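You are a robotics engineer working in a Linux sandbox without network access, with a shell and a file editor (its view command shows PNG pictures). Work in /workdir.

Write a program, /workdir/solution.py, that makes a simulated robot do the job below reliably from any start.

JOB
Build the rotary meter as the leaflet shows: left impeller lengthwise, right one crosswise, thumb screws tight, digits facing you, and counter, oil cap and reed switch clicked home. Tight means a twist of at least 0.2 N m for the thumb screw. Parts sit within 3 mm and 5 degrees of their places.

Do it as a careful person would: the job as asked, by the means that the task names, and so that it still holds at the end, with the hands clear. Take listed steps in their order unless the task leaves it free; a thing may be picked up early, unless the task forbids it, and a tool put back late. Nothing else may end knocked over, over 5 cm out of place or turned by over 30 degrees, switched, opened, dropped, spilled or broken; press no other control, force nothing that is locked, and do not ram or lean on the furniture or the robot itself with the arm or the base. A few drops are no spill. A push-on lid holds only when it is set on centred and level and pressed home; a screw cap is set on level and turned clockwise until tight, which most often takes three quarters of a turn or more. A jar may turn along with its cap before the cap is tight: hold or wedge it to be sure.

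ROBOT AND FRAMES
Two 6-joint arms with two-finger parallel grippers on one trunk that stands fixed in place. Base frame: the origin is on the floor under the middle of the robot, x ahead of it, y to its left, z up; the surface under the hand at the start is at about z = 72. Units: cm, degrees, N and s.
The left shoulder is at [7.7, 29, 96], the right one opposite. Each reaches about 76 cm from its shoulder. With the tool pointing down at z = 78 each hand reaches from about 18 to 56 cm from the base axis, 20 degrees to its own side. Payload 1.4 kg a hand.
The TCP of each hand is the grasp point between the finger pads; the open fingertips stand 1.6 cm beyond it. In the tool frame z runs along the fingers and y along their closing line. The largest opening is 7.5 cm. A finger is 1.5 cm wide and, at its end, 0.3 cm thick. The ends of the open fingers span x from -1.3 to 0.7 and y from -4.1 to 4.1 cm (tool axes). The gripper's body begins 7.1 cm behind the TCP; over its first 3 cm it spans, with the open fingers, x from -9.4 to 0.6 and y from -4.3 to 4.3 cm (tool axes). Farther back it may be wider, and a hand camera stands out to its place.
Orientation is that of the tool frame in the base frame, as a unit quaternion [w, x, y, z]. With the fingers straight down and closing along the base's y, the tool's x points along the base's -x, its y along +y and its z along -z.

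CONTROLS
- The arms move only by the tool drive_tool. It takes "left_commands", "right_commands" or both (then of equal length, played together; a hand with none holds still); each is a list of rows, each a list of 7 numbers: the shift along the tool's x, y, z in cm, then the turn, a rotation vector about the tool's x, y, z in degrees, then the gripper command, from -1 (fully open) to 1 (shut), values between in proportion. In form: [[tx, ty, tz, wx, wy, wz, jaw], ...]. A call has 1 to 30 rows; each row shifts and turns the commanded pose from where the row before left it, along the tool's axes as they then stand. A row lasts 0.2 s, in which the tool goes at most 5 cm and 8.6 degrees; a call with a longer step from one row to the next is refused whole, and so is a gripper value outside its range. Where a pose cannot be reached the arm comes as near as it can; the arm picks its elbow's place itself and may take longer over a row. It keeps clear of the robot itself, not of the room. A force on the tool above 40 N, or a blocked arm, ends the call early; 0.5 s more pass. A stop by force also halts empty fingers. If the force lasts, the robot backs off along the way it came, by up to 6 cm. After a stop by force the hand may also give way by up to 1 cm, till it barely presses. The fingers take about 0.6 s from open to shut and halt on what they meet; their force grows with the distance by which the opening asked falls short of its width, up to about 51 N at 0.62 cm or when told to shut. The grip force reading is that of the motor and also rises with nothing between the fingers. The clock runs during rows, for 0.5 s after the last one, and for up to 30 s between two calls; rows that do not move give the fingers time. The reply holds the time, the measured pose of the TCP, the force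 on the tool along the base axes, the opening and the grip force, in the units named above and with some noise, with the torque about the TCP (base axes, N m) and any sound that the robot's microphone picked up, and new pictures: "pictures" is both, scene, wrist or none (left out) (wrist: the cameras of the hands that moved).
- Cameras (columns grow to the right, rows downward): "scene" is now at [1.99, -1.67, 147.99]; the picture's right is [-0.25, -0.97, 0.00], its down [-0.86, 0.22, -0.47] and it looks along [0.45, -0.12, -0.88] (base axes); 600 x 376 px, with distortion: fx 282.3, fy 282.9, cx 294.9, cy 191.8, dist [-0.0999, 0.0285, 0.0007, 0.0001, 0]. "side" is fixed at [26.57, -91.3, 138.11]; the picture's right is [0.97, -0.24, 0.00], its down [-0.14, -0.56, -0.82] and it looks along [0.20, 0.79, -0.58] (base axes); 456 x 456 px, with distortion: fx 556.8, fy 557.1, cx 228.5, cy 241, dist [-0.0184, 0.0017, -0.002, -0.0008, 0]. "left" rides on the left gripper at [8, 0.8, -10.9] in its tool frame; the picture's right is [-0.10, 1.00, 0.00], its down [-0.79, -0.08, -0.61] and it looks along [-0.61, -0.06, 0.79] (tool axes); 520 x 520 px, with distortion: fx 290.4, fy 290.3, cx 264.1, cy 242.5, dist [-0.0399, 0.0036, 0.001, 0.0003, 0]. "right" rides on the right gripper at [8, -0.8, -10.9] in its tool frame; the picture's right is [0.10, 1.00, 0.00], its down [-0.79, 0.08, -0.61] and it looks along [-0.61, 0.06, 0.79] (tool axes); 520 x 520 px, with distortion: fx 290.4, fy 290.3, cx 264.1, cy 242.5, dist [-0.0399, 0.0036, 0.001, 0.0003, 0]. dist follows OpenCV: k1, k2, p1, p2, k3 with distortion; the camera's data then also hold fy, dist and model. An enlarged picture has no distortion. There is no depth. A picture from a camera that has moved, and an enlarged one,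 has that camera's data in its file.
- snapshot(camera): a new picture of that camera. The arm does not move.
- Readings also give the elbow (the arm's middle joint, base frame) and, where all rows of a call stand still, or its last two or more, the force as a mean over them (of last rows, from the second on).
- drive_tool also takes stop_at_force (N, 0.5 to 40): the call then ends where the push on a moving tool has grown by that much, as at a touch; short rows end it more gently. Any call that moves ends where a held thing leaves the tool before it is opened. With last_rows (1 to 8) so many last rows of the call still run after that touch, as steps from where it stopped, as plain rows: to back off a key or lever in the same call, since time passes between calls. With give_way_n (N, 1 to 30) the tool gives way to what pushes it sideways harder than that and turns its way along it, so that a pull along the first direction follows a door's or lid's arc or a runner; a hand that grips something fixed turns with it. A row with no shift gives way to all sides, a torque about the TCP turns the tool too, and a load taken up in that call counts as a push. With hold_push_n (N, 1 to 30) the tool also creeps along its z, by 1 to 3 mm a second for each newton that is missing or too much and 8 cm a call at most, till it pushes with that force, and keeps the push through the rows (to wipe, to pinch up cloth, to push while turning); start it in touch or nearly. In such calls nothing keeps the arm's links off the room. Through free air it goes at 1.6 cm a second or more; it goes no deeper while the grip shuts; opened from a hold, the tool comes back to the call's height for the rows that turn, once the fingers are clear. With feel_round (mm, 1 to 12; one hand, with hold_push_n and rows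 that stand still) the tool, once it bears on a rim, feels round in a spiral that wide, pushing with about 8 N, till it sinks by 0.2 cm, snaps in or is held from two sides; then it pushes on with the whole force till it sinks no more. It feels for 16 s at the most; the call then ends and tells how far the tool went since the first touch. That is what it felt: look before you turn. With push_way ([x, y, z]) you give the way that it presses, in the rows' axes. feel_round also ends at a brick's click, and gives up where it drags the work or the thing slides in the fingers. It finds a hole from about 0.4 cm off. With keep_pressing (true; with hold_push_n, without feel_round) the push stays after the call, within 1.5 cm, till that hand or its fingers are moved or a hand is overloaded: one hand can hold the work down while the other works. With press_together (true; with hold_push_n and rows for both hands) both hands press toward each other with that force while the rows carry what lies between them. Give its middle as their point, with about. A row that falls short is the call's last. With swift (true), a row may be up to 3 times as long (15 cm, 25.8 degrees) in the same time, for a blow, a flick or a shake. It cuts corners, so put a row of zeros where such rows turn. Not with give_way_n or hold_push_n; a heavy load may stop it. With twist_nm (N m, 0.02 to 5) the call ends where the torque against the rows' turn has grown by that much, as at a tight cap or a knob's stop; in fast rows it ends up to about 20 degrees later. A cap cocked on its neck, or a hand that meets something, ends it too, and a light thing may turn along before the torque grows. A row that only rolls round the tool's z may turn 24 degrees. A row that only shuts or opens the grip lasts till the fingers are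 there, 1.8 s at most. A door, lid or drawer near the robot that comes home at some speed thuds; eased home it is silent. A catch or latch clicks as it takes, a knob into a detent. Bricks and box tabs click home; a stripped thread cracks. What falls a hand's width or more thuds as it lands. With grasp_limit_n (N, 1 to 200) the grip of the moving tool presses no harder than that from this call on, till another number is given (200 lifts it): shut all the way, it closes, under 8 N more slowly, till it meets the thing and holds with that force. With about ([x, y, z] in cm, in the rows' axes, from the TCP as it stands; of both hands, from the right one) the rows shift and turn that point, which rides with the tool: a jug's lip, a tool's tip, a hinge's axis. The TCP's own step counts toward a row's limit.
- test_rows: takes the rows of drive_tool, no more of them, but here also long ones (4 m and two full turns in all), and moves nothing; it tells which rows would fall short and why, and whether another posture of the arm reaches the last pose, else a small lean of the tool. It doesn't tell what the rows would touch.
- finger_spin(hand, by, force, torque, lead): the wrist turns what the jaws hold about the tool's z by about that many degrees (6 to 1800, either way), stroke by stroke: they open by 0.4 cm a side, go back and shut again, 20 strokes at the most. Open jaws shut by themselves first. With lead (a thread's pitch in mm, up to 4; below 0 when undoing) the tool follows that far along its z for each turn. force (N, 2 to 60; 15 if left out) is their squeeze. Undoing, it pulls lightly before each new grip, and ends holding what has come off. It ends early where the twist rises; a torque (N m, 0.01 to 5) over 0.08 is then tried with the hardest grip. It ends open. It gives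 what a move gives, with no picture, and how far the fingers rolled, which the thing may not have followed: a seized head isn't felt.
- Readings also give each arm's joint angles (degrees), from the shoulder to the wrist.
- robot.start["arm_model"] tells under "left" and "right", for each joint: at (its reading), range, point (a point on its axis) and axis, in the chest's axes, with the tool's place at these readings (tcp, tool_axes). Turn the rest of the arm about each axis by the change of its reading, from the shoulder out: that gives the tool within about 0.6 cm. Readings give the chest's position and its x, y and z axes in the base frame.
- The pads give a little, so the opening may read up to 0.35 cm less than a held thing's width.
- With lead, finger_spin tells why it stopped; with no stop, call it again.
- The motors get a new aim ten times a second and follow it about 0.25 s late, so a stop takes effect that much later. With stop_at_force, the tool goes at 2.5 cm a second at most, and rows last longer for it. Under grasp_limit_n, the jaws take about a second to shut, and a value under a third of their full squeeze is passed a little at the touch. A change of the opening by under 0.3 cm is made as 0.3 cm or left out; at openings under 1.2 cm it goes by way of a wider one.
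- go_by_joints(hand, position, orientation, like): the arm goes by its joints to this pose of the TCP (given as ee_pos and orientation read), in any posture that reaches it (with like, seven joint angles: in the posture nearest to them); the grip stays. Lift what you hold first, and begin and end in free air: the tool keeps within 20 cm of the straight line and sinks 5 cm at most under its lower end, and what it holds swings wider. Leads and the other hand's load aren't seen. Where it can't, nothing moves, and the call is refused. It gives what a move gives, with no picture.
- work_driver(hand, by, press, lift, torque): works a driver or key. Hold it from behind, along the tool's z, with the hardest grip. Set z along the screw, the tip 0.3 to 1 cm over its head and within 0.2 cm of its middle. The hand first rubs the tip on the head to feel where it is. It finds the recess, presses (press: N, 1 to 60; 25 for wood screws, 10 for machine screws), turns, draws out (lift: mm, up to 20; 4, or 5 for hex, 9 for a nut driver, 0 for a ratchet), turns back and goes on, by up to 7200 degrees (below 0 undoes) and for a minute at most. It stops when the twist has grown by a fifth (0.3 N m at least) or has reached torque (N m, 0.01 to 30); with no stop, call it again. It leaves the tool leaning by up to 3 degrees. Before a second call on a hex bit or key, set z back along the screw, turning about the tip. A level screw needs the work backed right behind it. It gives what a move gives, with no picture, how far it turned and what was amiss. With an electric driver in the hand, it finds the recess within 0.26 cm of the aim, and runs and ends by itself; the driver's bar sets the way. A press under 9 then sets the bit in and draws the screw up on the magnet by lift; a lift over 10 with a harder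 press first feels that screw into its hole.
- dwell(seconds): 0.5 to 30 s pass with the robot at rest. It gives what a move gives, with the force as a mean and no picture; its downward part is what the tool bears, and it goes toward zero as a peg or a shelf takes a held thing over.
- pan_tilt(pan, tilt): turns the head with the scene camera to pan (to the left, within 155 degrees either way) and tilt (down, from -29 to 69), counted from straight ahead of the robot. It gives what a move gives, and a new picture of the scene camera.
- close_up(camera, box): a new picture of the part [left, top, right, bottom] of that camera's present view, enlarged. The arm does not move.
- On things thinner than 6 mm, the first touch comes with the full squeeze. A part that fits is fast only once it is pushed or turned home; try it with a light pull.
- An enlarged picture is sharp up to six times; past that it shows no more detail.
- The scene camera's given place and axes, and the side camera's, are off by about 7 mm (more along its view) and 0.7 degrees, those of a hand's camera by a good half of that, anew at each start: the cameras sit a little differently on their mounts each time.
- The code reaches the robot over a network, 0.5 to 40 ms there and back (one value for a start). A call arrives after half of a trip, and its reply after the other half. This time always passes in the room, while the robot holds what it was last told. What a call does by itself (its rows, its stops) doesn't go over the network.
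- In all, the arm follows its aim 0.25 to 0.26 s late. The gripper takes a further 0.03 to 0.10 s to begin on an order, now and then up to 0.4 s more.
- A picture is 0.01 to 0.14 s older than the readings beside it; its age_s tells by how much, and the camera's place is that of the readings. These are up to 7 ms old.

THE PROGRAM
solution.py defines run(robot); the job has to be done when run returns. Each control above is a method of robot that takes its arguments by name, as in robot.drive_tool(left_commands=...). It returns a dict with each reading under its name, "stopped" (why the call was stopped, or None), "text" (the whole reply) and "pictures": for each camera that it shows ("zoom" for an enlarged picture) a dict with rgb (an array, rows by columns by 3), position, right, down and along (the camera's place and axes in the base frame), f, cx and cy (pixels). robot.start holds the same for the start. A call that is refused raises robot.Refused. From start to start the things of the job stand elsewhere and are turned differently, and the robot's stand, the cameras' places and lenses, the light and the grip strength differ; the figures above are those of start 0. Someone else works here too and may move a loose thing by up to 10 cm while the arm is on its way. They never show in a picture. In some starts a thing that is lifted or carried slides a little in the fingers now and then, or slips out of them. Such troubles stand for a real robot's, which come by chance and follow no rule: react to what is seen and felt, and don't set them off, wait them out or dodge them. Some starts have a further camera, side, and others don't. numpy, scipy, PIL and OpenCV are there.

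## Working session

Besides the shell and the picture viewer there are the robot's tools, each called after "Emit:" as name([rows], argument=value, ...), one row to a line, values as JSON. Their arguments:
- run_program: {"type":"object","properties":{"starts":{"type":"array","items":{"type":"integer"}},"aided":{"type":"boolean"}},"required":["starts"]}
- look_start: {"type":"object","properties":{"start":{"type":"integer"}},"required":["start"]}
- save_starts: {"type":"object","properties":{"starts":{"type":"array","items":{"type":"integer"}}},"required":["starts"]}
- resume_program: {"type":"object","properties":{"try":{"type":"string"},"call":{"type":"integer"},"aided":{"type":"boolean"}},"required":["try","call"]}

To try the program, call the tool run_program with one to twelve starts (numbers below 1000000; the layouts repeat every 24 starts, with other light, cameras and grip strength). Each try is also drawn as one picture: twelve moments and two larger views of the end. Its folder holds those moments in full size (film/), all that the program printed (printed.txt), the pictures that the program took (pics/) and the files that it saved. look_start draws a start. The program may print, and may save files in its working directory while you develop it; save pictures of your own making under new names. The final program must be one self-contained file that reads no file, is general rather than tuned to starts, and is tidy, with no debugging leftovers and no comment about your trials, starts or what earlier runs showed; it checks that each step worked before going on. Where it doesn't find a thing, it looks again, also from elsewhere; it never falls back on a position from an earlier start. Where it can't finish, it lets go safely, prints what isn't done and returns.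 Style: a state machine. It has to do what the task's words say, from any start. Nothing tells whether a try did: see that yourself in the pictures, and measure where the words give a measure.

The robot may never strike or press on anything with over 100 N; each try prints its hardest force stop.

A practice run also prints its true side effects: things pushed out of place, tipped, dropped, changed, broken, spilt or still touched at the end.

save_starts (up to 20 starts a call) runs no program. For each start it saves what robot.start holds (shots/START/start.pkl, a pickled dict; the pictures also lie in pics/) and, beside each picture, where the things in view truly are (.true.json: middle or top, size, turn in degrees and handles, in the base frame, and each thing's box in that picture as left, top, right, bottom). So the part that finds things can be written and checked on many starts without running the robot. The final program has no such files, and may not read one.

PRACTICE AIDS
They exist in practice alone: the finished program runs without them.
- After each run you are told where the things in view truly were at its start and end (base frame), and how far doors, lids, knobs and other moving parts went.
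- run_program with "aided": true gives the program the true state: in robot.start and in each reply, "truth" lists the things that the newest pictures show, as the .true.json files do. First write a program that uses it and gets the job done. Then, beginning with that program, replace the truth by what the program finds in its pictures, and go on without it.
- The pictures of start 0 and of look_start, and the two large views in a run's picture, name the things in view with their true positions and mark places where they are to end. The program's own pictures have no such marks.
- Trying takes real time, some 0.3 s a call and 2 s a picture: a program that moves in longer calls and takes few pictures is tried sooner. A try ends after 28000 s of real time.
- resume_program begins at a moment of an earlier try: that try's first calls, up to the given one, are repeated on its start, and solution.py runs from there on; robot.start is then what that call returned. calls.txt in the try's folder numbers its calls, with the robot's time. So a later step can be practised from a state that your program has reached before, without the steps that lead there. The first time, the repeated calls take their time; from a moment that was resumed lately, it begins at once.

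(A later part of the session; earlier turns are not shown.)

```bash
cd /workdir && ls && wc -l src/*.py
```

```text
am.py
bias.py
build.py
cal.pkl
cal1.py
ckl.py
det.py
dev.py
devlog.py
ed.py
exp
fing.py
fnd.py
g9.py
geo.py
gfit.py
kin0.py
lag.py
lagw.py
lay
lg.sh
lib.py
mont.py
mv.py
p2.py
p3.py
pics
plan.py
plot.py
pr.py
pr2.py
pr3.py
pr4.py
probeD.pkl
probeT.pkl
psum.py
py
q.py
rep
replay.py
runs
sb.sh
sh.py
shots
sk.py
sk2.py
sk3.py
sk4.py
sk5.py
solution.py
src
start0
su.py
sv.py
sv2.py
tg.py
top.py
tq.py
tr.py
tru.py
    94 src/a_geom.py
    73 src/b_kin.py
   139 src/c_shape.py
   324 src/d_parts.py
   373 src/e_picture.py
   157 src/f_belief.py
   288 src/g_arm.py
   320 src/h_plan.py
   254 src/i_scene.py
   350 src/j_transfer.py
   181 src/k_job.py
  2553 total
```

```bash
cd /workdir && cat src/d_parts.py
```

```text
# ---------------------------------------------------------------------------
# The meter and the hand. A part's frame lies in the middle of its foot: x right, y back, z up.
# ---------------------------------------------------------------------------

TABLE = 72.0
DECK_EDGE = DECK_FRONT, DECK_TOP = 15.7, 85.2       # of the slab on which the robot's arms stand
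FRONT, BOARD = turn("x", np.pi / 2), shift(z=0.4) @ turn("x", 67 * DEG)
BODY_TOP, PLATE_TOP, COVER_TOP, RACK_TOP = 5.9, 7.3, 11.3, 1.6
CASE = oblong(12.8, 5.9, 0.45)
SHAFTS = ((-1.6, 0.0), (1.6, 0.0))
DOWEL_HOLES = ((-4.6, 1.8), (4.6, 1.8))
SCREW_HOLES = ((-5.3, -0.4), (5.3, -0.4))
BOSS, NIPPLE, REED_HOLE = (-1.6, 0.0), (2.5, 1.3), (0.0, 0.6)
RACKED_IMPELLERS, RACKED_SCREWS = ((-25.5, 9, 0.8), (-16.5, 9, 0.8)), ((-25.5, 1.5, 0.4), (-16.5, 1.5, 0.4))
RACKED_DOWELS, RACKED_REED = ((-26.5, -5, 0.4), (-21, -5, 0.4)), ((-15.5, -5, 0.4),)
TEETH = 32
LOWER_RIM, UPPER_RIM, NO_RIM = (True, False), (False, True), (False, False)


class Rest:
    """A way of lying: the axis is tilted about a point of it, so far along it and so high up."""

    def __init__(self, tilt=0.0, along=0.0, height=0.0, slack=(0.5, 0.5)):
        self.tilted = turn("x", tilt * DEG) @ shift(z=-along)
        self.frame, self.slack = shift(z=height) @ self.tilted, slack
        self.lying = tilt % 180 != 0

    def covariance(self, across, degrees):
        change = adjoint(inverse(self.tilted))
        return change @ doubt((across, across, 0.05), (*self.slack, degrees)) @ change.T


STANDING, IN_HOLE = Rest(), Rest(slack=(2.5, 2.5))


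@dataclass
class Grip:
    """Where the fingers may close: on the origin of a frame and along its y, at some turns about the part's axis."""

    width: float
    frame: np.ndarray
    yaws: tuple = ()        # any, if none are given
    cost: float = 0.0
    pitches: range = range(-140, 141, 5)
    advance: float = 0.0    # so far the open fingers go on along the part's axis before they close

    def span(self, skew):
        """The width of the part between fingers that stand askew to it."""
        return self.width + 2.8 * abs(np.tan(skew))


def grips(width, *heights, yaws=(), cost=0.0):
    return tuple(Grip(width, shift(z=height), yaws, cost + 0.25 * rank) for rank, height in enumerate(heights))


@dataclass
class Lever:
    """A push from the side, near one end, swings a long part about a pivot."""

    end: tuple
    pivot: tuple
    half_width: float


@dataclass(eq=False)
class Kind:
    name: str
    shape: Shape
    grips: tuple = ()
    folds: int = 0          # how often it looks alike in one turn about its axis; 0 for a round part
    spins: tuple = (0,)     # turns about its axis to try when matching it, for details that repeat
    rests: tuple = (STANDING,)
    holes: tuple = ()       # the places that the rack has for it
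    tints: tuple = ()       # pairs of a colour and the points of its skin that have it
    levers: tuple = ()
    weight: float = 0.2     # newtons


def drilled(shape, z, *patterns):
    for radius, places in patterns:
        for place in places:
            shape.mark(arc(radius, *place), z)
    return shape


def body_shape():
    shape = Shape(0.25).prism(CASE, 0.1, BODY_TOP).prism(oblong(16.7, 10.93), 0, 0.1, rims=UPPER_RIM)
    meet = np.arccos(1.6 / 2.41) / DEG
    chamber = arc(2.41, 1.6, 0, meet - 180, 180 - meet, 60)[:-1]
    shape.mark(np.vstack([chamber, -chamber]), BODY_TOP)
    drilled(shape, BODY_TOP, (0.31, SCREW_HOLES), (0.39, DOWEL_HOLES))
    drilled(shape, 0.15, (0.58, itertools.product((-7.78, 7.78), (-4.8, 4.8))))
    for x in (-4.18, 4.18):
        shape.mark(oblong(2.9, 2.3, x=x, y=3.24), 2.95, FRONT)
    port = arc(2.0, 0, 3.13)
    return shape.prism(port, -5.17, 5.17, FRONT, rims=NO_RIM).mark(arc(1.49, 0, 3.13), 5.17, FRONT)


def impeller_shape():
    roll = np.exp(1j * np.linspace(0, np.pi / 2, 20, endpoint=False))
    lobe, waist = 5 * roll - roll ** 5, 1j * (3 * roll + roll ** -3)[::2]
    cycloid = np.r_[lobe, waist, -lobe, -waist] * 0.386 * np.exp(-1j * np.pi / 4)
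    outline = np.c_[cycloid.real, cycloid.imag]
    shape = Shape(0.12).wall(outline - 0.025 * unit(outline), 0.8, 4.87).block(oblong(2.4, 1.5), 0.8, 4.87)
    shape.block(arc(1.1, -1.2), 0.8, 4.87).block(arc(1.1, 1.2), 0.8, 4.87)
    return shape.prism(arc(0.395), 4.87, 9.32).mark(arc(0.25), 9.47).prism(arc(0.395), 0, 0.8, rims=NO_RIM)


def dowel_shape():
    return Shape(0.1).prism(arc(0.4), 0.15, 3.45).block(arc(0.25), 0, 3.6).mark(arc(0.25), 3.6)


def ring_shape(chamfer, height, *radii):
    shape = Shape(0.1).block(arc(1.1 - chamfer), 0, chamfer).prism(arc(1.1), chamfer, height)
    return drilled(shape, height, *((radius, [(0, 0)]) for radius in radii))


def gear_shape():
    angles = (np.arange(TEETH)[:, None] + [-0.38, -0.14, 0.14, 0.38]).ravel() * 2 * np.pi / TEETH
    teeth = np.tile([1.476, 1.663, 1.663, 1.476], TEETH)[:, None] * np.c_[np.cos(angles), np.sin(angles)]
    return Shape(0.08).block(arc(1.55), 0, 0.8).mark(teeth, 0.8).prism(arc(0.8), 0.8, 1.4).mark(arc(0.455), 1.4)


def plate_shape():
    return drilled(Shape().prism(CASE, 0, 1.4), 1.4, (1.14, SHAFTS), (0.36, SCREW_HOLES), (0.43, DOWEL_HOLES))


def cover_shape():
    shape = Shape().prism(CASE, 0.02, 4).prism(arc(0.86, *BOSS), 4, 4.81).prism(arc(0.545, *NIPPLE), 4, 4.79)
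    return drilled(shape, 4, (0.37, SCREW_HOLES))


def screw_shape():
    shape = Shape(0.04).wall(arc(0.3), 0.2, 0.2, rims=LOWER_RIM)
    shape.spacing = 0.1
    shape.block(arc(0.15), 0, 0.2).prism(arc(0.3), 0.2, 6.36, rims=NO_RIM).prism(arc(0.61), 6.36, 7.03, rims=LOWER_RIM)
    return shape.prism(arc(1.26), 7.03, 8.1, rims=LOWER_RIM).block(arc(1.1), 8.1, 8.3).bevel(1.102, 8.31, 1)


def counter_shape():
    shape = Shape(0.15).prism(oblong(4.6, 4.0, 0.29), 0, 3.6).mark(arc(0.433, *REED_HOLE), 3.6)
    return shape.mark(oblong(4.02, 2.02, y=2.08), 2.02, FRONT).mark(oblong(3.69, 1.15, y=2.3), 2.02, FRONT)


def cap_shape():
    shape = Shape(0.1).block(arc(0.9), 0, 1.65).wall(arc(0.9), 0, 0.25, rims=LOWER_RIM)
    return shape.wall(arc(0.94), 0.35, 1.5, rims=NO_RIM).wall(arc(0.9), 1.6, 1.65, rims=UPPER_RIM).mark(arc(0.78), 1.77)


def reed_shape():
    shape = Shape(0.1).block(arc(0.28), 0, 0.12).bevel(0.28, 0, -1).prism(arc(0.405), 0.125, 1.2)
    shape.bevel(0.643, 1.2, -1).block(arc(0.643), 1.2, 3.39).prism(arc(0.74), 1.295, 3.29).bevel(0.643, 3.39, 1)
    return shape.prism(arc(0.4), 3.39, 3.885).bevel(0.3, 3.985, 1)


def rack_shape():
    shape = Shape(0.3).prism(oblong(16, 18.9, 0.45, -21, 2.25), 0, RACK_TOP)
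    holes = ((0.44, RACKED_IMPELLERS), (0.36, RACKED_SCREWS), (0.47, RACKED_DOWELS + RACKED_REED))
    return drilled(shape, RACK_TOP, *((radius, np.array(places)[:, :2]) for radius, places in holes))


def leaflet_shape():
    sheet = oblong(41.4, 40, x=-11.8, y=20)
    corners = apply(BOARD, at_height(sheet, 0))
    return Shape(0.5).block(sheet, -0.4, 0, BOARD).solid(np.vstack([corners, corners * (1, 1, 0)]))


def figure_shape():
    """The dark view from above in the lower right corner of the leaflet, by which the leaflet is found."""
    shape = Shape(0.3).block(oblong(10.4, 7.2, y=4.85), -0.4, 0, BOARD).mark(oblong(10.4, 7.2, y=4.85), 0, BOARD)
    return shape.mark(oblong(8.1, 3.9, 0.3, y=4.85), 0, BOARD).mark(oblong(17.6, 0.02), 0, BOARD)


def neighbours_shape():
    """The tray to the left of the mat, and the other station with its glass tube to the right."""
    shape = Shape(0.5).block(oblong(18.4, 43, 0.5, -45.3, 2.6), 0, 3).block(oblong(11, 18, 0.5, 41, 2), 0, 1.6)
    return shape.block(oblong(30, 25, 1, 52, -1.5), 0, 5).block(arc(1.5, 38.2, 8.5), 0, 14)


def rings(radius, *heights, at=(0, 0)):
    return np.vstack([at_height(arc(radius, *at, count=12), z) for z in heights])


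# A colour: weights for the logarithms of red, green and blue, and the least that their sum comes to.
RED, GREEN, BLUE = ((1, -1, 0), 0.16), ((-0.5, 1, -0.5), 0.08), ((-1, 0, 1), 0.14)
YELLOW, DARK, NOT_BLACK = ((0.5, 0.5, -1), 0.06), ((-0.33, -0.33, -0.33), 0.15), ((0.33, 0.33, 0.33), -0.6)
NOT_YELLOW, NOT_RED = ((-0.5, -0.5, 1), -0.16), ((-1, 1, 0), -0.28)
ACROSS, LENGTHWISE, LEVEL = (0, 180), (90, 270), (2, 0.5)
BY_AN_END = tuple(Lever((5.0 * side, 0, 0.9), (-3.3 * side, 0, 0.9), 2.95) for side in (-1, 1))
BY_A_LOBE = tuple(Grip(4.07, shift(x, 0, 2.83) @ turn("x", -np.pi / 2) @ turn("z", facing), ACROSS, 2, range(-46, 47, 2))
                  for x in (-1.6, 1.6) for facing in (0, np.pi))
BY_THE_STUB = (Grip(0.78, shift(z=-0.4), cost=4, pitches=range(127, 145, 2), advance=0.7),)

BODY = Kind("meter body", body_shape(), folds=1, tints=((YELLOW, at_height(oblong(11, 4.6), BODY_TOP)),))
RACK = Kind("rack", rack_shape(), folds=1)
LEAFLET = Kind("leaflet", leaflet_shape(), folds=1)
FIGURE = Kind("figure", figure_shape(), folds=1, tints=((DARK, apply(BOARD, at_height(oblong(9, 5, 0.3, y=4.85), 0))),))
SPOT = Kind("spot for the closed fingers", Shape(0.1).block(arc(0.05), 0, 0.05), folds=1,
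            grips=tuple(Grip(0, turn("x", lean * DEG), pitches=range(-60, 61, 5)) for lean in range(-60, 61, 10)))
NEIGHBOURS = Kind("neighbours", neighbours_shape())
IMPELLER = Kind("impeller", impeller_shape(), grips(0.78, 7.0, 7.6, 8.2) + grips(4.6, 3.6, 2.0, yaws=LENGTHWISE)
                + BY_A_LOBE + BY_THE_STUB, folds=2, holes=RACKED_IMPELLERS, weight=1.1,
                rests=(STANDING, *(Rest(tilt, 0.8, 1.1 * np.sin(tilt * DEG), (5, 3)) for tilt in (90, 73, 57))),
                tints=((DARK, np.vstack([rings(1.1, 2, 4, at=(x, 0)) for x in (-1.2, 1.2)])),))
DOWEL = Kind("dowel pin", dowel_shape(), grips(0.8, 2.4, 2.7), rests=(STANDING, Rest(90, 1.8, 0.4, LEVEL)),
             holes=RACKED_DOWELS)
PLATE = Kind("head plate", plate_shape(), grips(5.9, 0.8, 1.0, 1.15, yaws=ACROSS), folds=1, weight=2.8, levers=BY_AN_END,
             tints=((DARK, np.vstack([rings(0.2, 1.4, at=hole) for hole in DOWEL_HOLES])),
                    (NOT_YELLOW, at_height(oblong(7, 4.6), 1.4))))
BEARING = Kind("ball bearing", ring_shape(0.09, 1.1, 0.896, 0.603, 0.528), grips(2.2, 1.1, 1.2, 0.95),
               tints=((RED, rings(0.75, 1.1)), (NOT_RED, rings(1.1, 0.5, 0.8, 1.1))))
GEAR = Kind("timing gear", gear_shape(), grips(3.1, 0.85, 1.0, 1.1),
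            spins=tuple(np.arange(-1, 2) * 2 * np.pi / TEETH / 3))
MAGNET = Kind("magnet coupling", ring_shape(0.02, 1.2, 0.95, 0.622, 0.452), grips(2.2, 0.95, 1.1, 1.25),
              tints=((RED, np.vstack([rings(1.05, 1.2), rings(1.1, 0.3, 0.6, 0.9)])),))
COVER = Kind("gear cover", cover_shape(), grips(5.9, 2.0, 3.0, yaws=ACROSS), folds=1, weight=5.0, levers=BY_AN_END,
             tints=((YELLOW, at_height(oblong(8, 5), 4)),))
SCREW = Kind("thumb screw", screw_shape(), grips(2.4, 7.65) + grips(0.57, 4.8, cost=3),
             rests=(STANDING, *(Rest(tilt, 7.65, 1.25, (4, 0.5)) for tilt in (82, 96, 102))),
             holes=RACKED_SCREWS,
             tints=((DARK, np.vstack([rings(1.25, 7.4, 7.9), rings(0.6, 8.3)])), (NOT_BLACK, rings(0.28, 2, 3.5, 5))))
COUNTER = Kind("counter", counter_shape(), grips(4.0, 2.0, 2.8, yaws=ACROSS) + grips(4.6, 2.0, 2.8, yaws=LENGTHWISE), folds=1,
               tints=((DARK, rings(0.2, 3.6, at=REED_HOLE)),), weight=0.7)
CAP = Kind("oil cap", cap_shape(), grips(1.8, 1.0, 1.3),
           rests=(STANDING, Rest(90, 0.9, 0.9, LEVEL)), tints=((BLUE, rings(0.9, 0.6, 1.2)),))
REED = Kind("reed switch", reed_shape(), grips(1.46, 2.4, 2.8), rests=(STANDING, Rest(90, 2.3, 0.75, LEVEL)),
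            holes=RACKED_REED, tints=((GREEN, rings(0.74, 1.8, 2.3, 2.8)),))


@dataclass(eq=False)
class Place:
    """Where a part is to go, in the frame of the meter's body."""

    name: str
    kind: Kind
    frame: np.ndarray
    gates: tuple = ()       # where it threads in or on: how high above its place, and at which level of the part
    drop: float = 0.0       # it is let go so far above its place, where the fingers can't follow it
    leeway: float = 0.25    # and may be let go so much higher still
    push: float = 3.0       # newtons
    clicks: float = 0.0     # under about so many newtons
    thread: float = 0.0     # so far it is screwed down to here, from where an earlier step has set it
    play: bool = False      # nothing holds it exactly in its place
    host: "Place" = None    # the place of the piece that takes it, if that is not the body

    @property
    def entry(self):
        return self.gates[0][0] if self.gates else 0.0

    @property
    def clear(self):
        """So far above its place the part's foot is level with the first gate."""
        return sum(self.gates[0]) if self.gates else 0.0


def both(kind, spots, z, prefix="", **how):
    return [Place(f"{prefix}{side} {kind.name}", kind, shift(*spot, z), **how)
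            for side, spot in zip(("left", "right"), spots)]


COVER_PLACE = Place("gear cover", COVER, shift(z=PLATE_TOP), ((3.1, 0), (1.0, 0)), push=6, play=True)
COUNTER_PLACE = Place("counter", COUNTER, shift(*BOSS, COVER_TOP), ((0.8, 0),), clicks=24, play=True,
                      host=COVER_PLACE)
LEAFLET_STEPS = (
    Place("left impeller", IMPELLER, shift(*SHAFTS[0], 0.9), ((4.2, 0.8), (0.8, 0))),
    Place("right impeller", IMPELLER, shift(*SHAFTS[1], 0.9) @ turn("z", np.pi / 2), ((4.2, 0.8), (0.8, 0))),
    *both(DOWEL, DOWEL_HOLES, 4.7, gates=((1.2, 0),), push=8),
    Place("head plate", PLATE, shift(z=BODY_TOP), ((4.5, 0), (2.4, 0)), push=6),
    *both(BEARING, SHAFTS, 6.6, gates=((3.8, 0),), drop=0.35, leeway=0.3),
    *both(GEAR, SHAFTS, 7.7, gates=((2.7, 0),), push=6),
    Place("magnet coupling", MAGNET, shift(*SHAFTS[0], 9.1), ((1.3, 0),), push=6),
    COVER_PLACE,
    *both(SCREW, SCREW_HOLES, 5.6, gates=((5.7, 0),), drop=0.4, leeway=2.0, push=2, host=COVER_PLACE),
    *both(SCREW, SCREW_HOLES, 5.0, "tight ", thread=0.6, host=COVER_PLACE),
    COUNTER_PLACE,
    Place("oil cap", CAP, shift(*NIPPLE, COVER_TOP), ((0.9, 0),), clicks=14, host=COVER_PLACE),
    Place("reed switch", REED, shift(*BOSS) @ shift(*REED_HOLE, 13.7), ((1.2, 0),), clicks=20, host=COUNTER_PLACE),
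)

WIDEST, UNLIMITED_GRIP = 7.5, 200
PINCH = np.array([0.0, 0.0, 1.0])       # the point between the pads, in the tool's frame, that takes a part
FINGER = np.array([                     # cross-sections of a finger: z, back edge, inner face, outer face
    (1.6, -0.51, 0.0, 0.285), (-1.06, -2.82, 0.06, 0.77), (-2.8, -4.42, 0.2, 1.47),
    (-4.3, -6.5, 0.2, 2.1), (-5.0, -9.4, 0.2, 2.3), (-7.1, -9.4, 0.2, 2.3)])
FINGER_FRONT = 0.645


@functools.cache
def fingers_shape(width):
    shape = Shape(0.12)
    for side in (-1, 1):
        sections = [np.array([(x, side * (width / 2 + y), z) for x, y in
                              ((FINGER_FRONT, inner), (FINGER_FRONT, outer), (back, outer), (back, inner))])
                    for z, back, inner, outer in FINGER]
        shape.loft(sections[:3]).solid(np.vstack(sections[2:]))
    return shape


class Hand:
    """The room that a hand takes up, in the tool's frame. Its camera sits a little to one side."""

    def __init__(self, width, mirror=0):
        self.width = width
        self.camera = shift(8.75, -0.87 * mirror, -11.85) @ turn("y", -37.6 * DEG)
        fingers = [(x, side * (width / 2 + outer), z) for z, back, _, outer in FINGER
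                   for x in (FINGER_FRONT, back) for side in (-1, 1)]
        self.tips = np.array(fingers[:4])
        self.corners = np.vstack([fingers[4:], *itertools.product((-9.4, 0.6), (-4.3, 4.3), (-7.0,)),
                                  apply(self.camera, list(itertools.product((-1.25, 1.25), repeat=3)))])

    def distances(self, points):
        """About how far points lie from the fingers, and from the rest of the hand."""
        x, y, z = np.moveaxis(points, -1, 0)
        depth, back, _, outer = FINGER[::-1].T
        aside = abs(y) - self.width / 2
        fingers = np.maximum.reduce([x - FINGER_FRONT, 0.75 * (np.interp(z, depth, back) - x), z - depth[-1],
                                     depth[0] - z, -aside, aside - np.interp(z, depth, outer)])
        rails = np.maximum.reduce([abs(x + 4.4) - 5.0, abs(y) - 4.3, abs(z + 8.0) - 1.2])
        motor = np.maximum(np.hypot(x + 4.4, y) - 2.9, z + 8.0)
        bracket = np.maximum.reduce([abs(x - 3) - 5, abs(y) - 1.2, abs(z + 11.85) - 0.6])
        camera = abs(apply(inverse(self.camera), points)).max(-1) - 1.25
        return fingers, np.minimum.reduce([rails, motor, bracket, camera])
```

```bash
cd /workdir && cat src/i_scene.py src/k_job.py
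```

```text
# ---------------------------------------------------------------------------
# The scene: finding things, keeping track of them, and moving among them
# ---------------------------------------------------------------------------

BENCH = Patch((-1, 2, 0), (38, 25))
LARGEST_FIRST = (COVER, PLATE, COUNTER, IMPELLER, GEAR, MAGNET, BEARING, CAP, REED, SCREW, DOWEL)


class Scene:
    """Everything on the table is kept in the frame of the meter's body."""

    LEAST_MATCH, MOST_SURPRISE, SURE_SCORE = 0.4, 7.0, 4.0

    def __init__(self, robot):
        self.belief = Belief()
        self.arms = [Arm(robot, side, self.belief) for side in ("left", "right")]
        self.head = Head(robot, self.belief)
        self.meter, self.rack, self.neighbours, self.leaflet = (
            Thing(self.belief, kind) for kind in (BODY, RACK, NEIGHBOURS, LEAFLET))
        self.parts = [Thing(self.belief, place.kind) for place in LEAFLET_STEPS if not place.thread]
        self.calibrated = []
        self.mistaken = []      # kinds and frames that a closer look did not bear out
        self.shunned = []       # tool poses at which something has failed

    def things(self, *left_out):
        every = (self.meter, self.rack, self.neighbours, self.leaflet, *self.parts)
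        return [thing for thing in every if thing.found and thing not in left_out]

    def missing(self, kind):
        return [part for part in self.parts if part.kind is kind and not part.found]

    def landmarks(self):
        """The large pieces of the meter that show from above: body and plate, and later cover and counter."""
        pieces = [self.meter, *(part for part in self.parts if part.built and part.kind.folds == 1)]
        return pieces[2:] or pieces

    def pose_of(self, place):
        """A place goes along with the piece that has its hole or pin."""
        for part in self.parts:
            if place.host and part.built is place.host:
                return part.pose @ inverse(place.host.frame) @ place.frame
        return self.meter.pose @ place.frame

    def clutter(self, *left_out):
        things = self.things(*left_out, *(arm.held for arm in self.arms))
        skins = [apply(thing.pose, thing.shape.skin) for thing in things]
        return Clutter(np.vstack([np.zeros((0, 3)), *skins]), self.shunned)

    # Looking at what is known

    def _screens(self, camera, *left_out):
        view = inverse(camera.pose)
        return [(thing.shape, view @ thing.pose) for thing in self.things() + [arm.fingers for arm in self.arms]
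                if thing not in left_out]

    def _fit(self, camera, picture, thing, prior):
        expected = inverse(camera.pose) @ thing.pose
        screens = screens_before(thing.shape, expected, self._screens(camera, thing))
        return Fit(picture, thing.shape, expected, prior, screens, thing.kind.spins)

    def match(self, camera, picture, thing, slack=None, least=0.0):
        """Learns from how a thing shows in a picture; slack is by how much it may have moved unnoticed."""
        rows = thing.jacobian_from(camera)
        sight = thing.shape.middle - apply(inverse(thing.pose), camera.pose[:3, 3])
        prior = rows @ self.belief.covariance @ rows.T + doubt(0.012, 0.15)
        prior[:3, :3] += np.outer(sight, sight) * (0.003 + 0.01 / thing.shape.radius) ** 2
        fit = self._fit(camera, picture, thing, prior)
        if slack is not None:
            wide = self._fit(camera, picture, thing, prior + slack)
            if wide.match > self.LEAST_MATCH and wide.merit > fit.merit + 0.06:
                thing.loosen(slack)
                fit, prior = wide, prior + slack
        if fit.match < max(least, self.LEAST_MATCH) or fit.surprise > self.MOST_SURPRISE:
            return False
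        thing.match = fit.match
        self.belief.learn(rows, prior, step_of(inverse(fit.expected) @ fit.frame), fit.information)
        return True

    def look_at(self, arm, thing, margin=0.6, slack=None, least=0.0):
        return self.match(arm.camera, arm.camera.picture_of(thing.corners, margin), thing, slack, least)

    def look_at_meter(self, camera, margin=0.6):
        """Tells whether the meter shows where it should."""
        landmarks = self.landmarks()
        picture = camera.picture_of(np.vstack([thing.corners for thing in landmarks]), margin)
        return any([self.match(camera, picture, thing) for thing in landmarks])

    # Finding what is not

    def forget(self, part):
        part.found = False
        self.mistaken.append((part.kind, part.frame))

    def find_meter(self):
        for aside in (None, 0, -35, 35):
            if aside is not None:
                self.head.turn_to(np.array([50, aside, TABLE]))
            if self._spot_meter():
                return True
        return False

    def _spot_meter(self):
        camera = self.head.camera
        picture = Picture(camera.enlarged(camera.size / 2, 1.8))
        table = Patch((48, 0, TABLE), (28, 60), yaws=range(-170, 0, 10))
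        for find in Search(picture, inverse(camera.pose), BODY).finds(table)[:3]:
            level = shift(*find.frame[:2, 3], TABLE) @ turn("z", yaw_of(find.frame))
            self.meter.put(level, doubt((1, 1, 0.02), (0.02, 0.02, 2)))
            self.head.turn_to(self.meter.middle)
            if self.look_at_meter(camera, 3):
                for fixture in (self.rack, self.neighbours):
                    fixture.put(np.eye(4), doubt(0.02, 0.02), self.meter)
                self.meter.found = self.rack.found = self.neighbours.found = True
                break
        return self.meter.found

    def survey(self):
        """Looks for all loose things anew, with the head's camera."""
        for arm in self.arms:
            self.park(arm)
        for part in self.parts:
            part.found = bool(part.built)
        camera = self.head.camera
        picture = camera.mosaic_of(apply(self.meter.pose, BENCH.corners), 5)
        self.match(camera, picture, self.meter)
        behind = Patch((12, 20, 0), (18, 12), yaws=range(-20, 21, 10))
        for find in Search(picture, inverse(camera.pose) @ self.meter.pose, FIGURE).finds(behind)[:1]:
            self.leaflet.put(find.frame, doubt(0.3, 1), self.meter)
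            self.leaflet.found = True
        self._search(camera, picture, LARGEST_FIRST, BENCH)

    def seek(self, kind):
        """Looks for the missing parts of a kind: where they were, from the head, and then all over by hand."""
        for part in self.missing(kind):
            self.search_by_hand(kind, apply(part.frame, kind.shape.middle))
        if self.missing(kind):
            self.survey()
        for spot in ((-4, 7), (4, 7), (0, -11), *itertools.product((-23, 23), (11, -11))):
            if self.missing(kind):
                self.search_by_hand(kind, spot)
        return not self.missing(kind)

    def look_again(self, part):
        """Finds a part anew from near by; where that fails, it is taken to lie as it was seen."""
        part.found = part.doubtful = False
        try:
            self.search_by_hand(part.kind, apply(part.frame, part.shape.middle), 3)
        finally:
            part.found = True

    def search_by_hand(self, kind, spot, reach=13):
        """Looks for a kind of part round a spot, with the camera of the hand that sees it best."""
        patch = Patch((*spot[:2], 0), (reach, reach))
        arm = self._face(self.arms, apply(self.meter.pose, patch.middle), range(-90, 91, 30), WIDEST)
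        if arm:
            picture = arm.camera.mosaic_of(apply(self.meter.pose, patch.corners), 1.85)
            for thing in self.landmarks():
                self.match(arm.camera, picture, thing)
            self._search(arm.camera, picture, [kind], patch)

    def _search(self, camera, picture, kinds, area):
        """Takes the sure finds at once, and the weaker ones where nothing else has claimed the room."""
        view = inverse(camera.pose) @ self.meter.pose
        weaker = []
        for kind in kinds:
            holes = [[Patch(hole, (0.7, 0.7), (IN_HOLE,))] for hole in kind.holes]
            levels = [Patch(level.middle, level.reach, kind.rests) for level in (area, *self._ledges())]
            for patches in itertools.takewhile(lambda _: self.missing(kind), [*holes, levels]):
                search = Search(picture, view, kind, self._screens(camera))
                allowed = functools.partial(self._has_room, kind, area=area)
                for find in best_first(find for patch in patches if area.holds(patch.middle, patch.reach)
                                       for find in search.finds(patch, allowed)):
                    if find.score > self.SURE_SCORE or find.rest is IN_HOLE:
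                        self._take_in(camera, kind, find)
                    else:
                        weaker.append((kind, find))
        for kind, find in sorted(weaker, key=lambda pair: -pair[1].score):
            self._take_in(camera, kind, find)

    def _ledges(self):
        """The top of the rack, and that of the meter as far as it is built."""
        top = {BODY: BODY_TOP, PLATE: PLATE_TOP}.get(self.landmarks()[-1].kind, COVER_TOP)
        return Patch((*RACK.shape.middle[:2], RACK_TOP), (8, 9.5)), Patch((0, 0, top), (6.5, 3))

    def _has_room(self, kind, find, area=BENCH):
        middle = apply(find.frame, kind.shape.middle)
        if not area.holds(middle, 1):
            return False
        if any(kind is other and length(apply(frame, kind.shape.middle) - middle) < 0.7 and find.score < self.SURE_SCORE
               for other, frame in self.mistaken):
            return False
        core = apply(self.meter.pose @ find.frame, kind.shape.core)
        if core[:, 0].min() < DECK_FRONT + 4:
            return False
        return not any(thing.shape.contains(apply(inverse(thing.pose), core)).mean() > 0.04
                       for thing in self.things(self.rack if find.rest is IN_HOLE else None)
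                       if length(thing.middle - core.mean(0)) < thing.shape.radius + 2 * kind.shape.radius)

    def _take_in(self, camera, kind, find):
        if self.missing(kind) and self._has_room(kind, find):
            part = min(self.missing(kind), key=lambda part: length((part.frame - find.frame)[:3, 3]))
            part.put(find.frame, find.rest.covariance(0.4, 4), self.meter)
            part.found, part.doubtful = True, find.rest.lying and camera is self.head.camera

    # Moving among them

    def travel(self, arm, joints, **options):
        arm.follow(self.clutter().route(arm, joints), **options)

    def park(self, arm):
        if abs(arm.joints - arm.parking).max() > 8 * DEG:
            self.travel(arm, arm.parking, rest=0)

    def make_way_for(self, arm):
        for other in self.arms:
            if other is not arm:
                self.park(other)

    def calibrate(self, arm):
        """Learns, from two views of the meter, how an arm and its camera differ from their readings."""
        if arm not in self.calibrated:
            views = (self._face([arm], self.meter.middle, [yaw], 4) and self._take_bearings(arm)
                     for yaw in (-40, 40, 0, 20, -20))
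            if len(list(itertools.islice(filter(None, views), 2))) < 2:
                raise Mishap(f"the {arm.side} hand's camera does not see the meter")
            self.calibrated.append(arm)

    def _take_bearings(self, arm):
        tips = apply(arm.pose, arm.fingers.shape.edges[:, 0])
        self.match(arm.camera, arm.camera.picture_of(tips, 0.5), arm.fingers)
        return self.look_at_meter(arm.camera, 3)

    def _face(self, arms, target, yaws, opening):
        """Brings a hand to where its camera sees a point past the fingertips. Gives that arm, if there is one."""
        clutter, offers = self.clutter(), []
        views = np.array(list(itertools.product((15, 19, 24, 30), range(-5, 50, 5), yaws)))
        for arm in arms:
            away = target - arm.linkage.base
            facing = pose(target) @ turn("z", np.arctan2(away[1], away[0]))
            tools = np.array([facing @ turn("y", -pitch * DEG) @ turn("z", yaw * DEG) @ DOWN @ shift(z=-distance)
                              for distance, pitch, yaw in views])
            costs = abs(views - (15, 15, 0)) @ (0.1, 0.01, 0.01) + length(away) / 100
            costs += clutter.blockage(apply(tools, arm.camera.frame[:3, 3]), target)
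            good = (arm.margin(tools) > 5 * DEG) & (np.minimum(*clutter.clearances(tools, Hand(WIDEST))) > 5)
            offers += [(cost, arm, tool) for cost, tool in zip(costs[good], tools[good])]
        if not offers:
            return None
        _, arm, tool = min(offers, key=lambda offer: offer[0])
        self.make_way_for(arm)
        arm.open_to(opening)
        self.travel(arm, arm.linkage.joints(tool))
        return arm


# ---------------------------------------------------------------------------
# The job, as a state machine
# ---------------------------------------------------------------------------

State = enum.Enum("State", "FIND_METER SURVEY CALIBRATE CHOOSE SEARCH APPROACH SHOVE GRASP LIFT CARRY INSERT PRESS "
                           "TIGHTEN RELEASE CHECK TAMP RECOVER PUT_BACK GIVE_UP FINISH DONE")


class Job:
    """Each state is a method of the same name, which returns the next state."""

    MOST_SETBACKS = 8       # for each step of the leaflet

    def __init__(self, robot):
        self.robot, self.scene = robot, Scene(robot)
        self.steps = list(LEAFLET_STEPS)
        self.setbacks = 0
        self.work = None

    def run(self, state=State.FIND_METER):
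        after_mishap = {State.GIVE_UP: State.FINISH, State.FINISH: State.DONE}
        while state is not State.DONE:
            try:
                state = getattr(self, state.name.lower())()
            except (Mishap, self.robot.Refused) as mishap:
                state = after_mishap.get(state) or self._set_back(mishap, State.RECOVER)
        if self.steps:
            print("Not done:", ", ".join(place.name for place in self.steps))

    def _set_back(self, reason, state, weight=1.0):
        print(f"Setback: {reason}")
        self.setbacks += weight
        return state if self.setbacks < self.MOST_SETBACKS else State.GIVE_UP

    def find_meter(self):
        for arm in self.scene.arms:
            self.scene.park(arm)
        return State.SURVEY if self.scene.find_meter() else State.GIVE_UP

    def survey(self):
        self.scene.survey()
        return State.CALIBRATE

    def calibrate(self):
        for arm in self.scene.arms:
            self.scene.calibrate(arm)
        return State.CHOOSE

    def choose(self):
        scene, place, meter = self.scene, self.steps[0], self.scene.meter.pose
        parts = [part for part in scene.things() if part.kind is place.kind and (place.thread or not part.built)]
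        parts = [part for part in parts if length((part.frame - place.frame)[:2, 3]) < 1] or parts
        self.work = None
        if not parts:
            return State.SEARCH
        if place.thread:
            work = Tightening(scene, *plan_strokes(scene.arms, scene.clutter(parts[0]), meter, parts[0], place))
        else:
            for part in parts:
                if part.doubtful:
                    scene.look_again(part)
            plan = cheapest([Planner(scene.arms, scene.clutter(part), meter, part).plan(place) for part in parts])
            work = Transfer(scene, plan) if plan.sweep is None else Shove(scene, plan)
        if not np.isfinite(work.plan.cost):
            return self._set_back(f"no hand gets at the {place.kind.name}", State.SURVEY, 4)
        self.work = work
        return State.APPROACH

    def search(self):
        kind = self.steps[0].kind
        self.work = None
        if self.scene.seek(kind):
            return State.CHOOSE
        return self._set_back(f"a {kind.name} is not to be seen", State.CHOOSE, 4)

    def approach(self):
        part = self.work.part
        before = part.pose
        if not self.work.approach():
            if part.built:
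                raise Mishap(f"the {part.kind.name} does not show")
            self.scene.forget(part)
            return self._set_back(f"the {part.kind.name} is not where it was seen", State.SEARCH)
        gap = gap_between(before, part.pose)
        if length(gap[:3]) > 0.8 or length(gap[3:6 if part.kind.folds else 5]) > 8 * DEG:
            return self._set_back(f"the {part.kind.name} lies a little differently", State.CHOOSE, 0.3)
        return State.SHOVE if isinstance(self.work, Shove) else State.GRASP

    def shove(self):
        self.work.sweep()
        return self._set_back(f"the {self.work.part.kind.name} had to be turned round first", State.SEARCH, 0.5)

    def grasp(self):
        self.work.surround()
        if self.work.place.thread:
            return State.TIGHTEN
        self.work.grip()
        return State.LIFT

    def lift(self):
        self.work.lift()
        return State.CARRY

    def carry(self):
        self.work.carry()
        return State.INSERT

    def insert(self):
        self.work.insert()
        return State.PRESS

    def press(self):
        self.work.press_home()
        return State.RELEASE

    def tighten(self):
        if not self.work.turn_down():
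            raise Mishap("the thumb screw does not get tight")
        return State.RELEASE

    def release(self):
        self.work.release()
        return State.CHECK

    def check(self):
        work, place, part = self.work, self.work.place, self.work.part
        gap = work.gap_to_seat()
        if gap is None:
            part.found = bool(part.built)
            return self._set_back(f"the {part.kind.name} is not where it was let go", State.SEARCH)
        if place is not self.steps[0]:
            return self._set_back(f"the {part.kind.name} has to be taken anew", State.CHOOSE, 0.5)
        if not work.is_seated(gap):
            tamps = part.kind is BEARING and length(gap[:2]) < 0.3 and gap[2] < 1.3 and self.setbacks % 3 < 2
            return self._set_back(f"the {place.name} does not sit right", State.TAMP if tamps else State.CHOOSE)
        part.built = place
        self.steps.pop(0)
        self.setbacks = 0
        self.scene.shunned.clear()
        return State.CHOOSE if self.steps else State.FINISH

    def tamp(self):
        self.work.tamp()
        return State.CHECK

    def recover(self):
        scene, work = self.scene, self.work
        if not work:
            return State.CALIBRATE if scene.meter.found else State.FIND_METER
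        scene.shunned += [work.arm.pose, work.goal()]
        at_place = isinstance(work, Transfer) and length((work.part.pose - work.seat)[:2, 3]) < 1.5
        if work.arm.held:
            if work.holding:
                return State.LIFT if work.lifts < 2 else State.PUT_BACK
            work.disown()
            if not at_place:
                return State.SURVEY
        work.arm.work_fingers(work.opening, grasp_limit_n=UNLIMITED_GRIP)
        work.withdraw()
        return State.CHECK if at_place and work.lifts else State.CHOOSE

    def put_back(self):
        self.work.put_back()
        return State.CHOOSE

    def give_up(self):
        if self.work and self.work.arm.held:
            self.work.rise(2.5)
            self.work.put_back()
        elif self.work:
            self.work.arm.work_fingers(self.work.opening)
        return State.FINISH

    def finish(self):
        for arm in self.scene.arms:
            self.scene.park(arm)
        return State.DONE


def run(robot):
    Job(robot).run()
```

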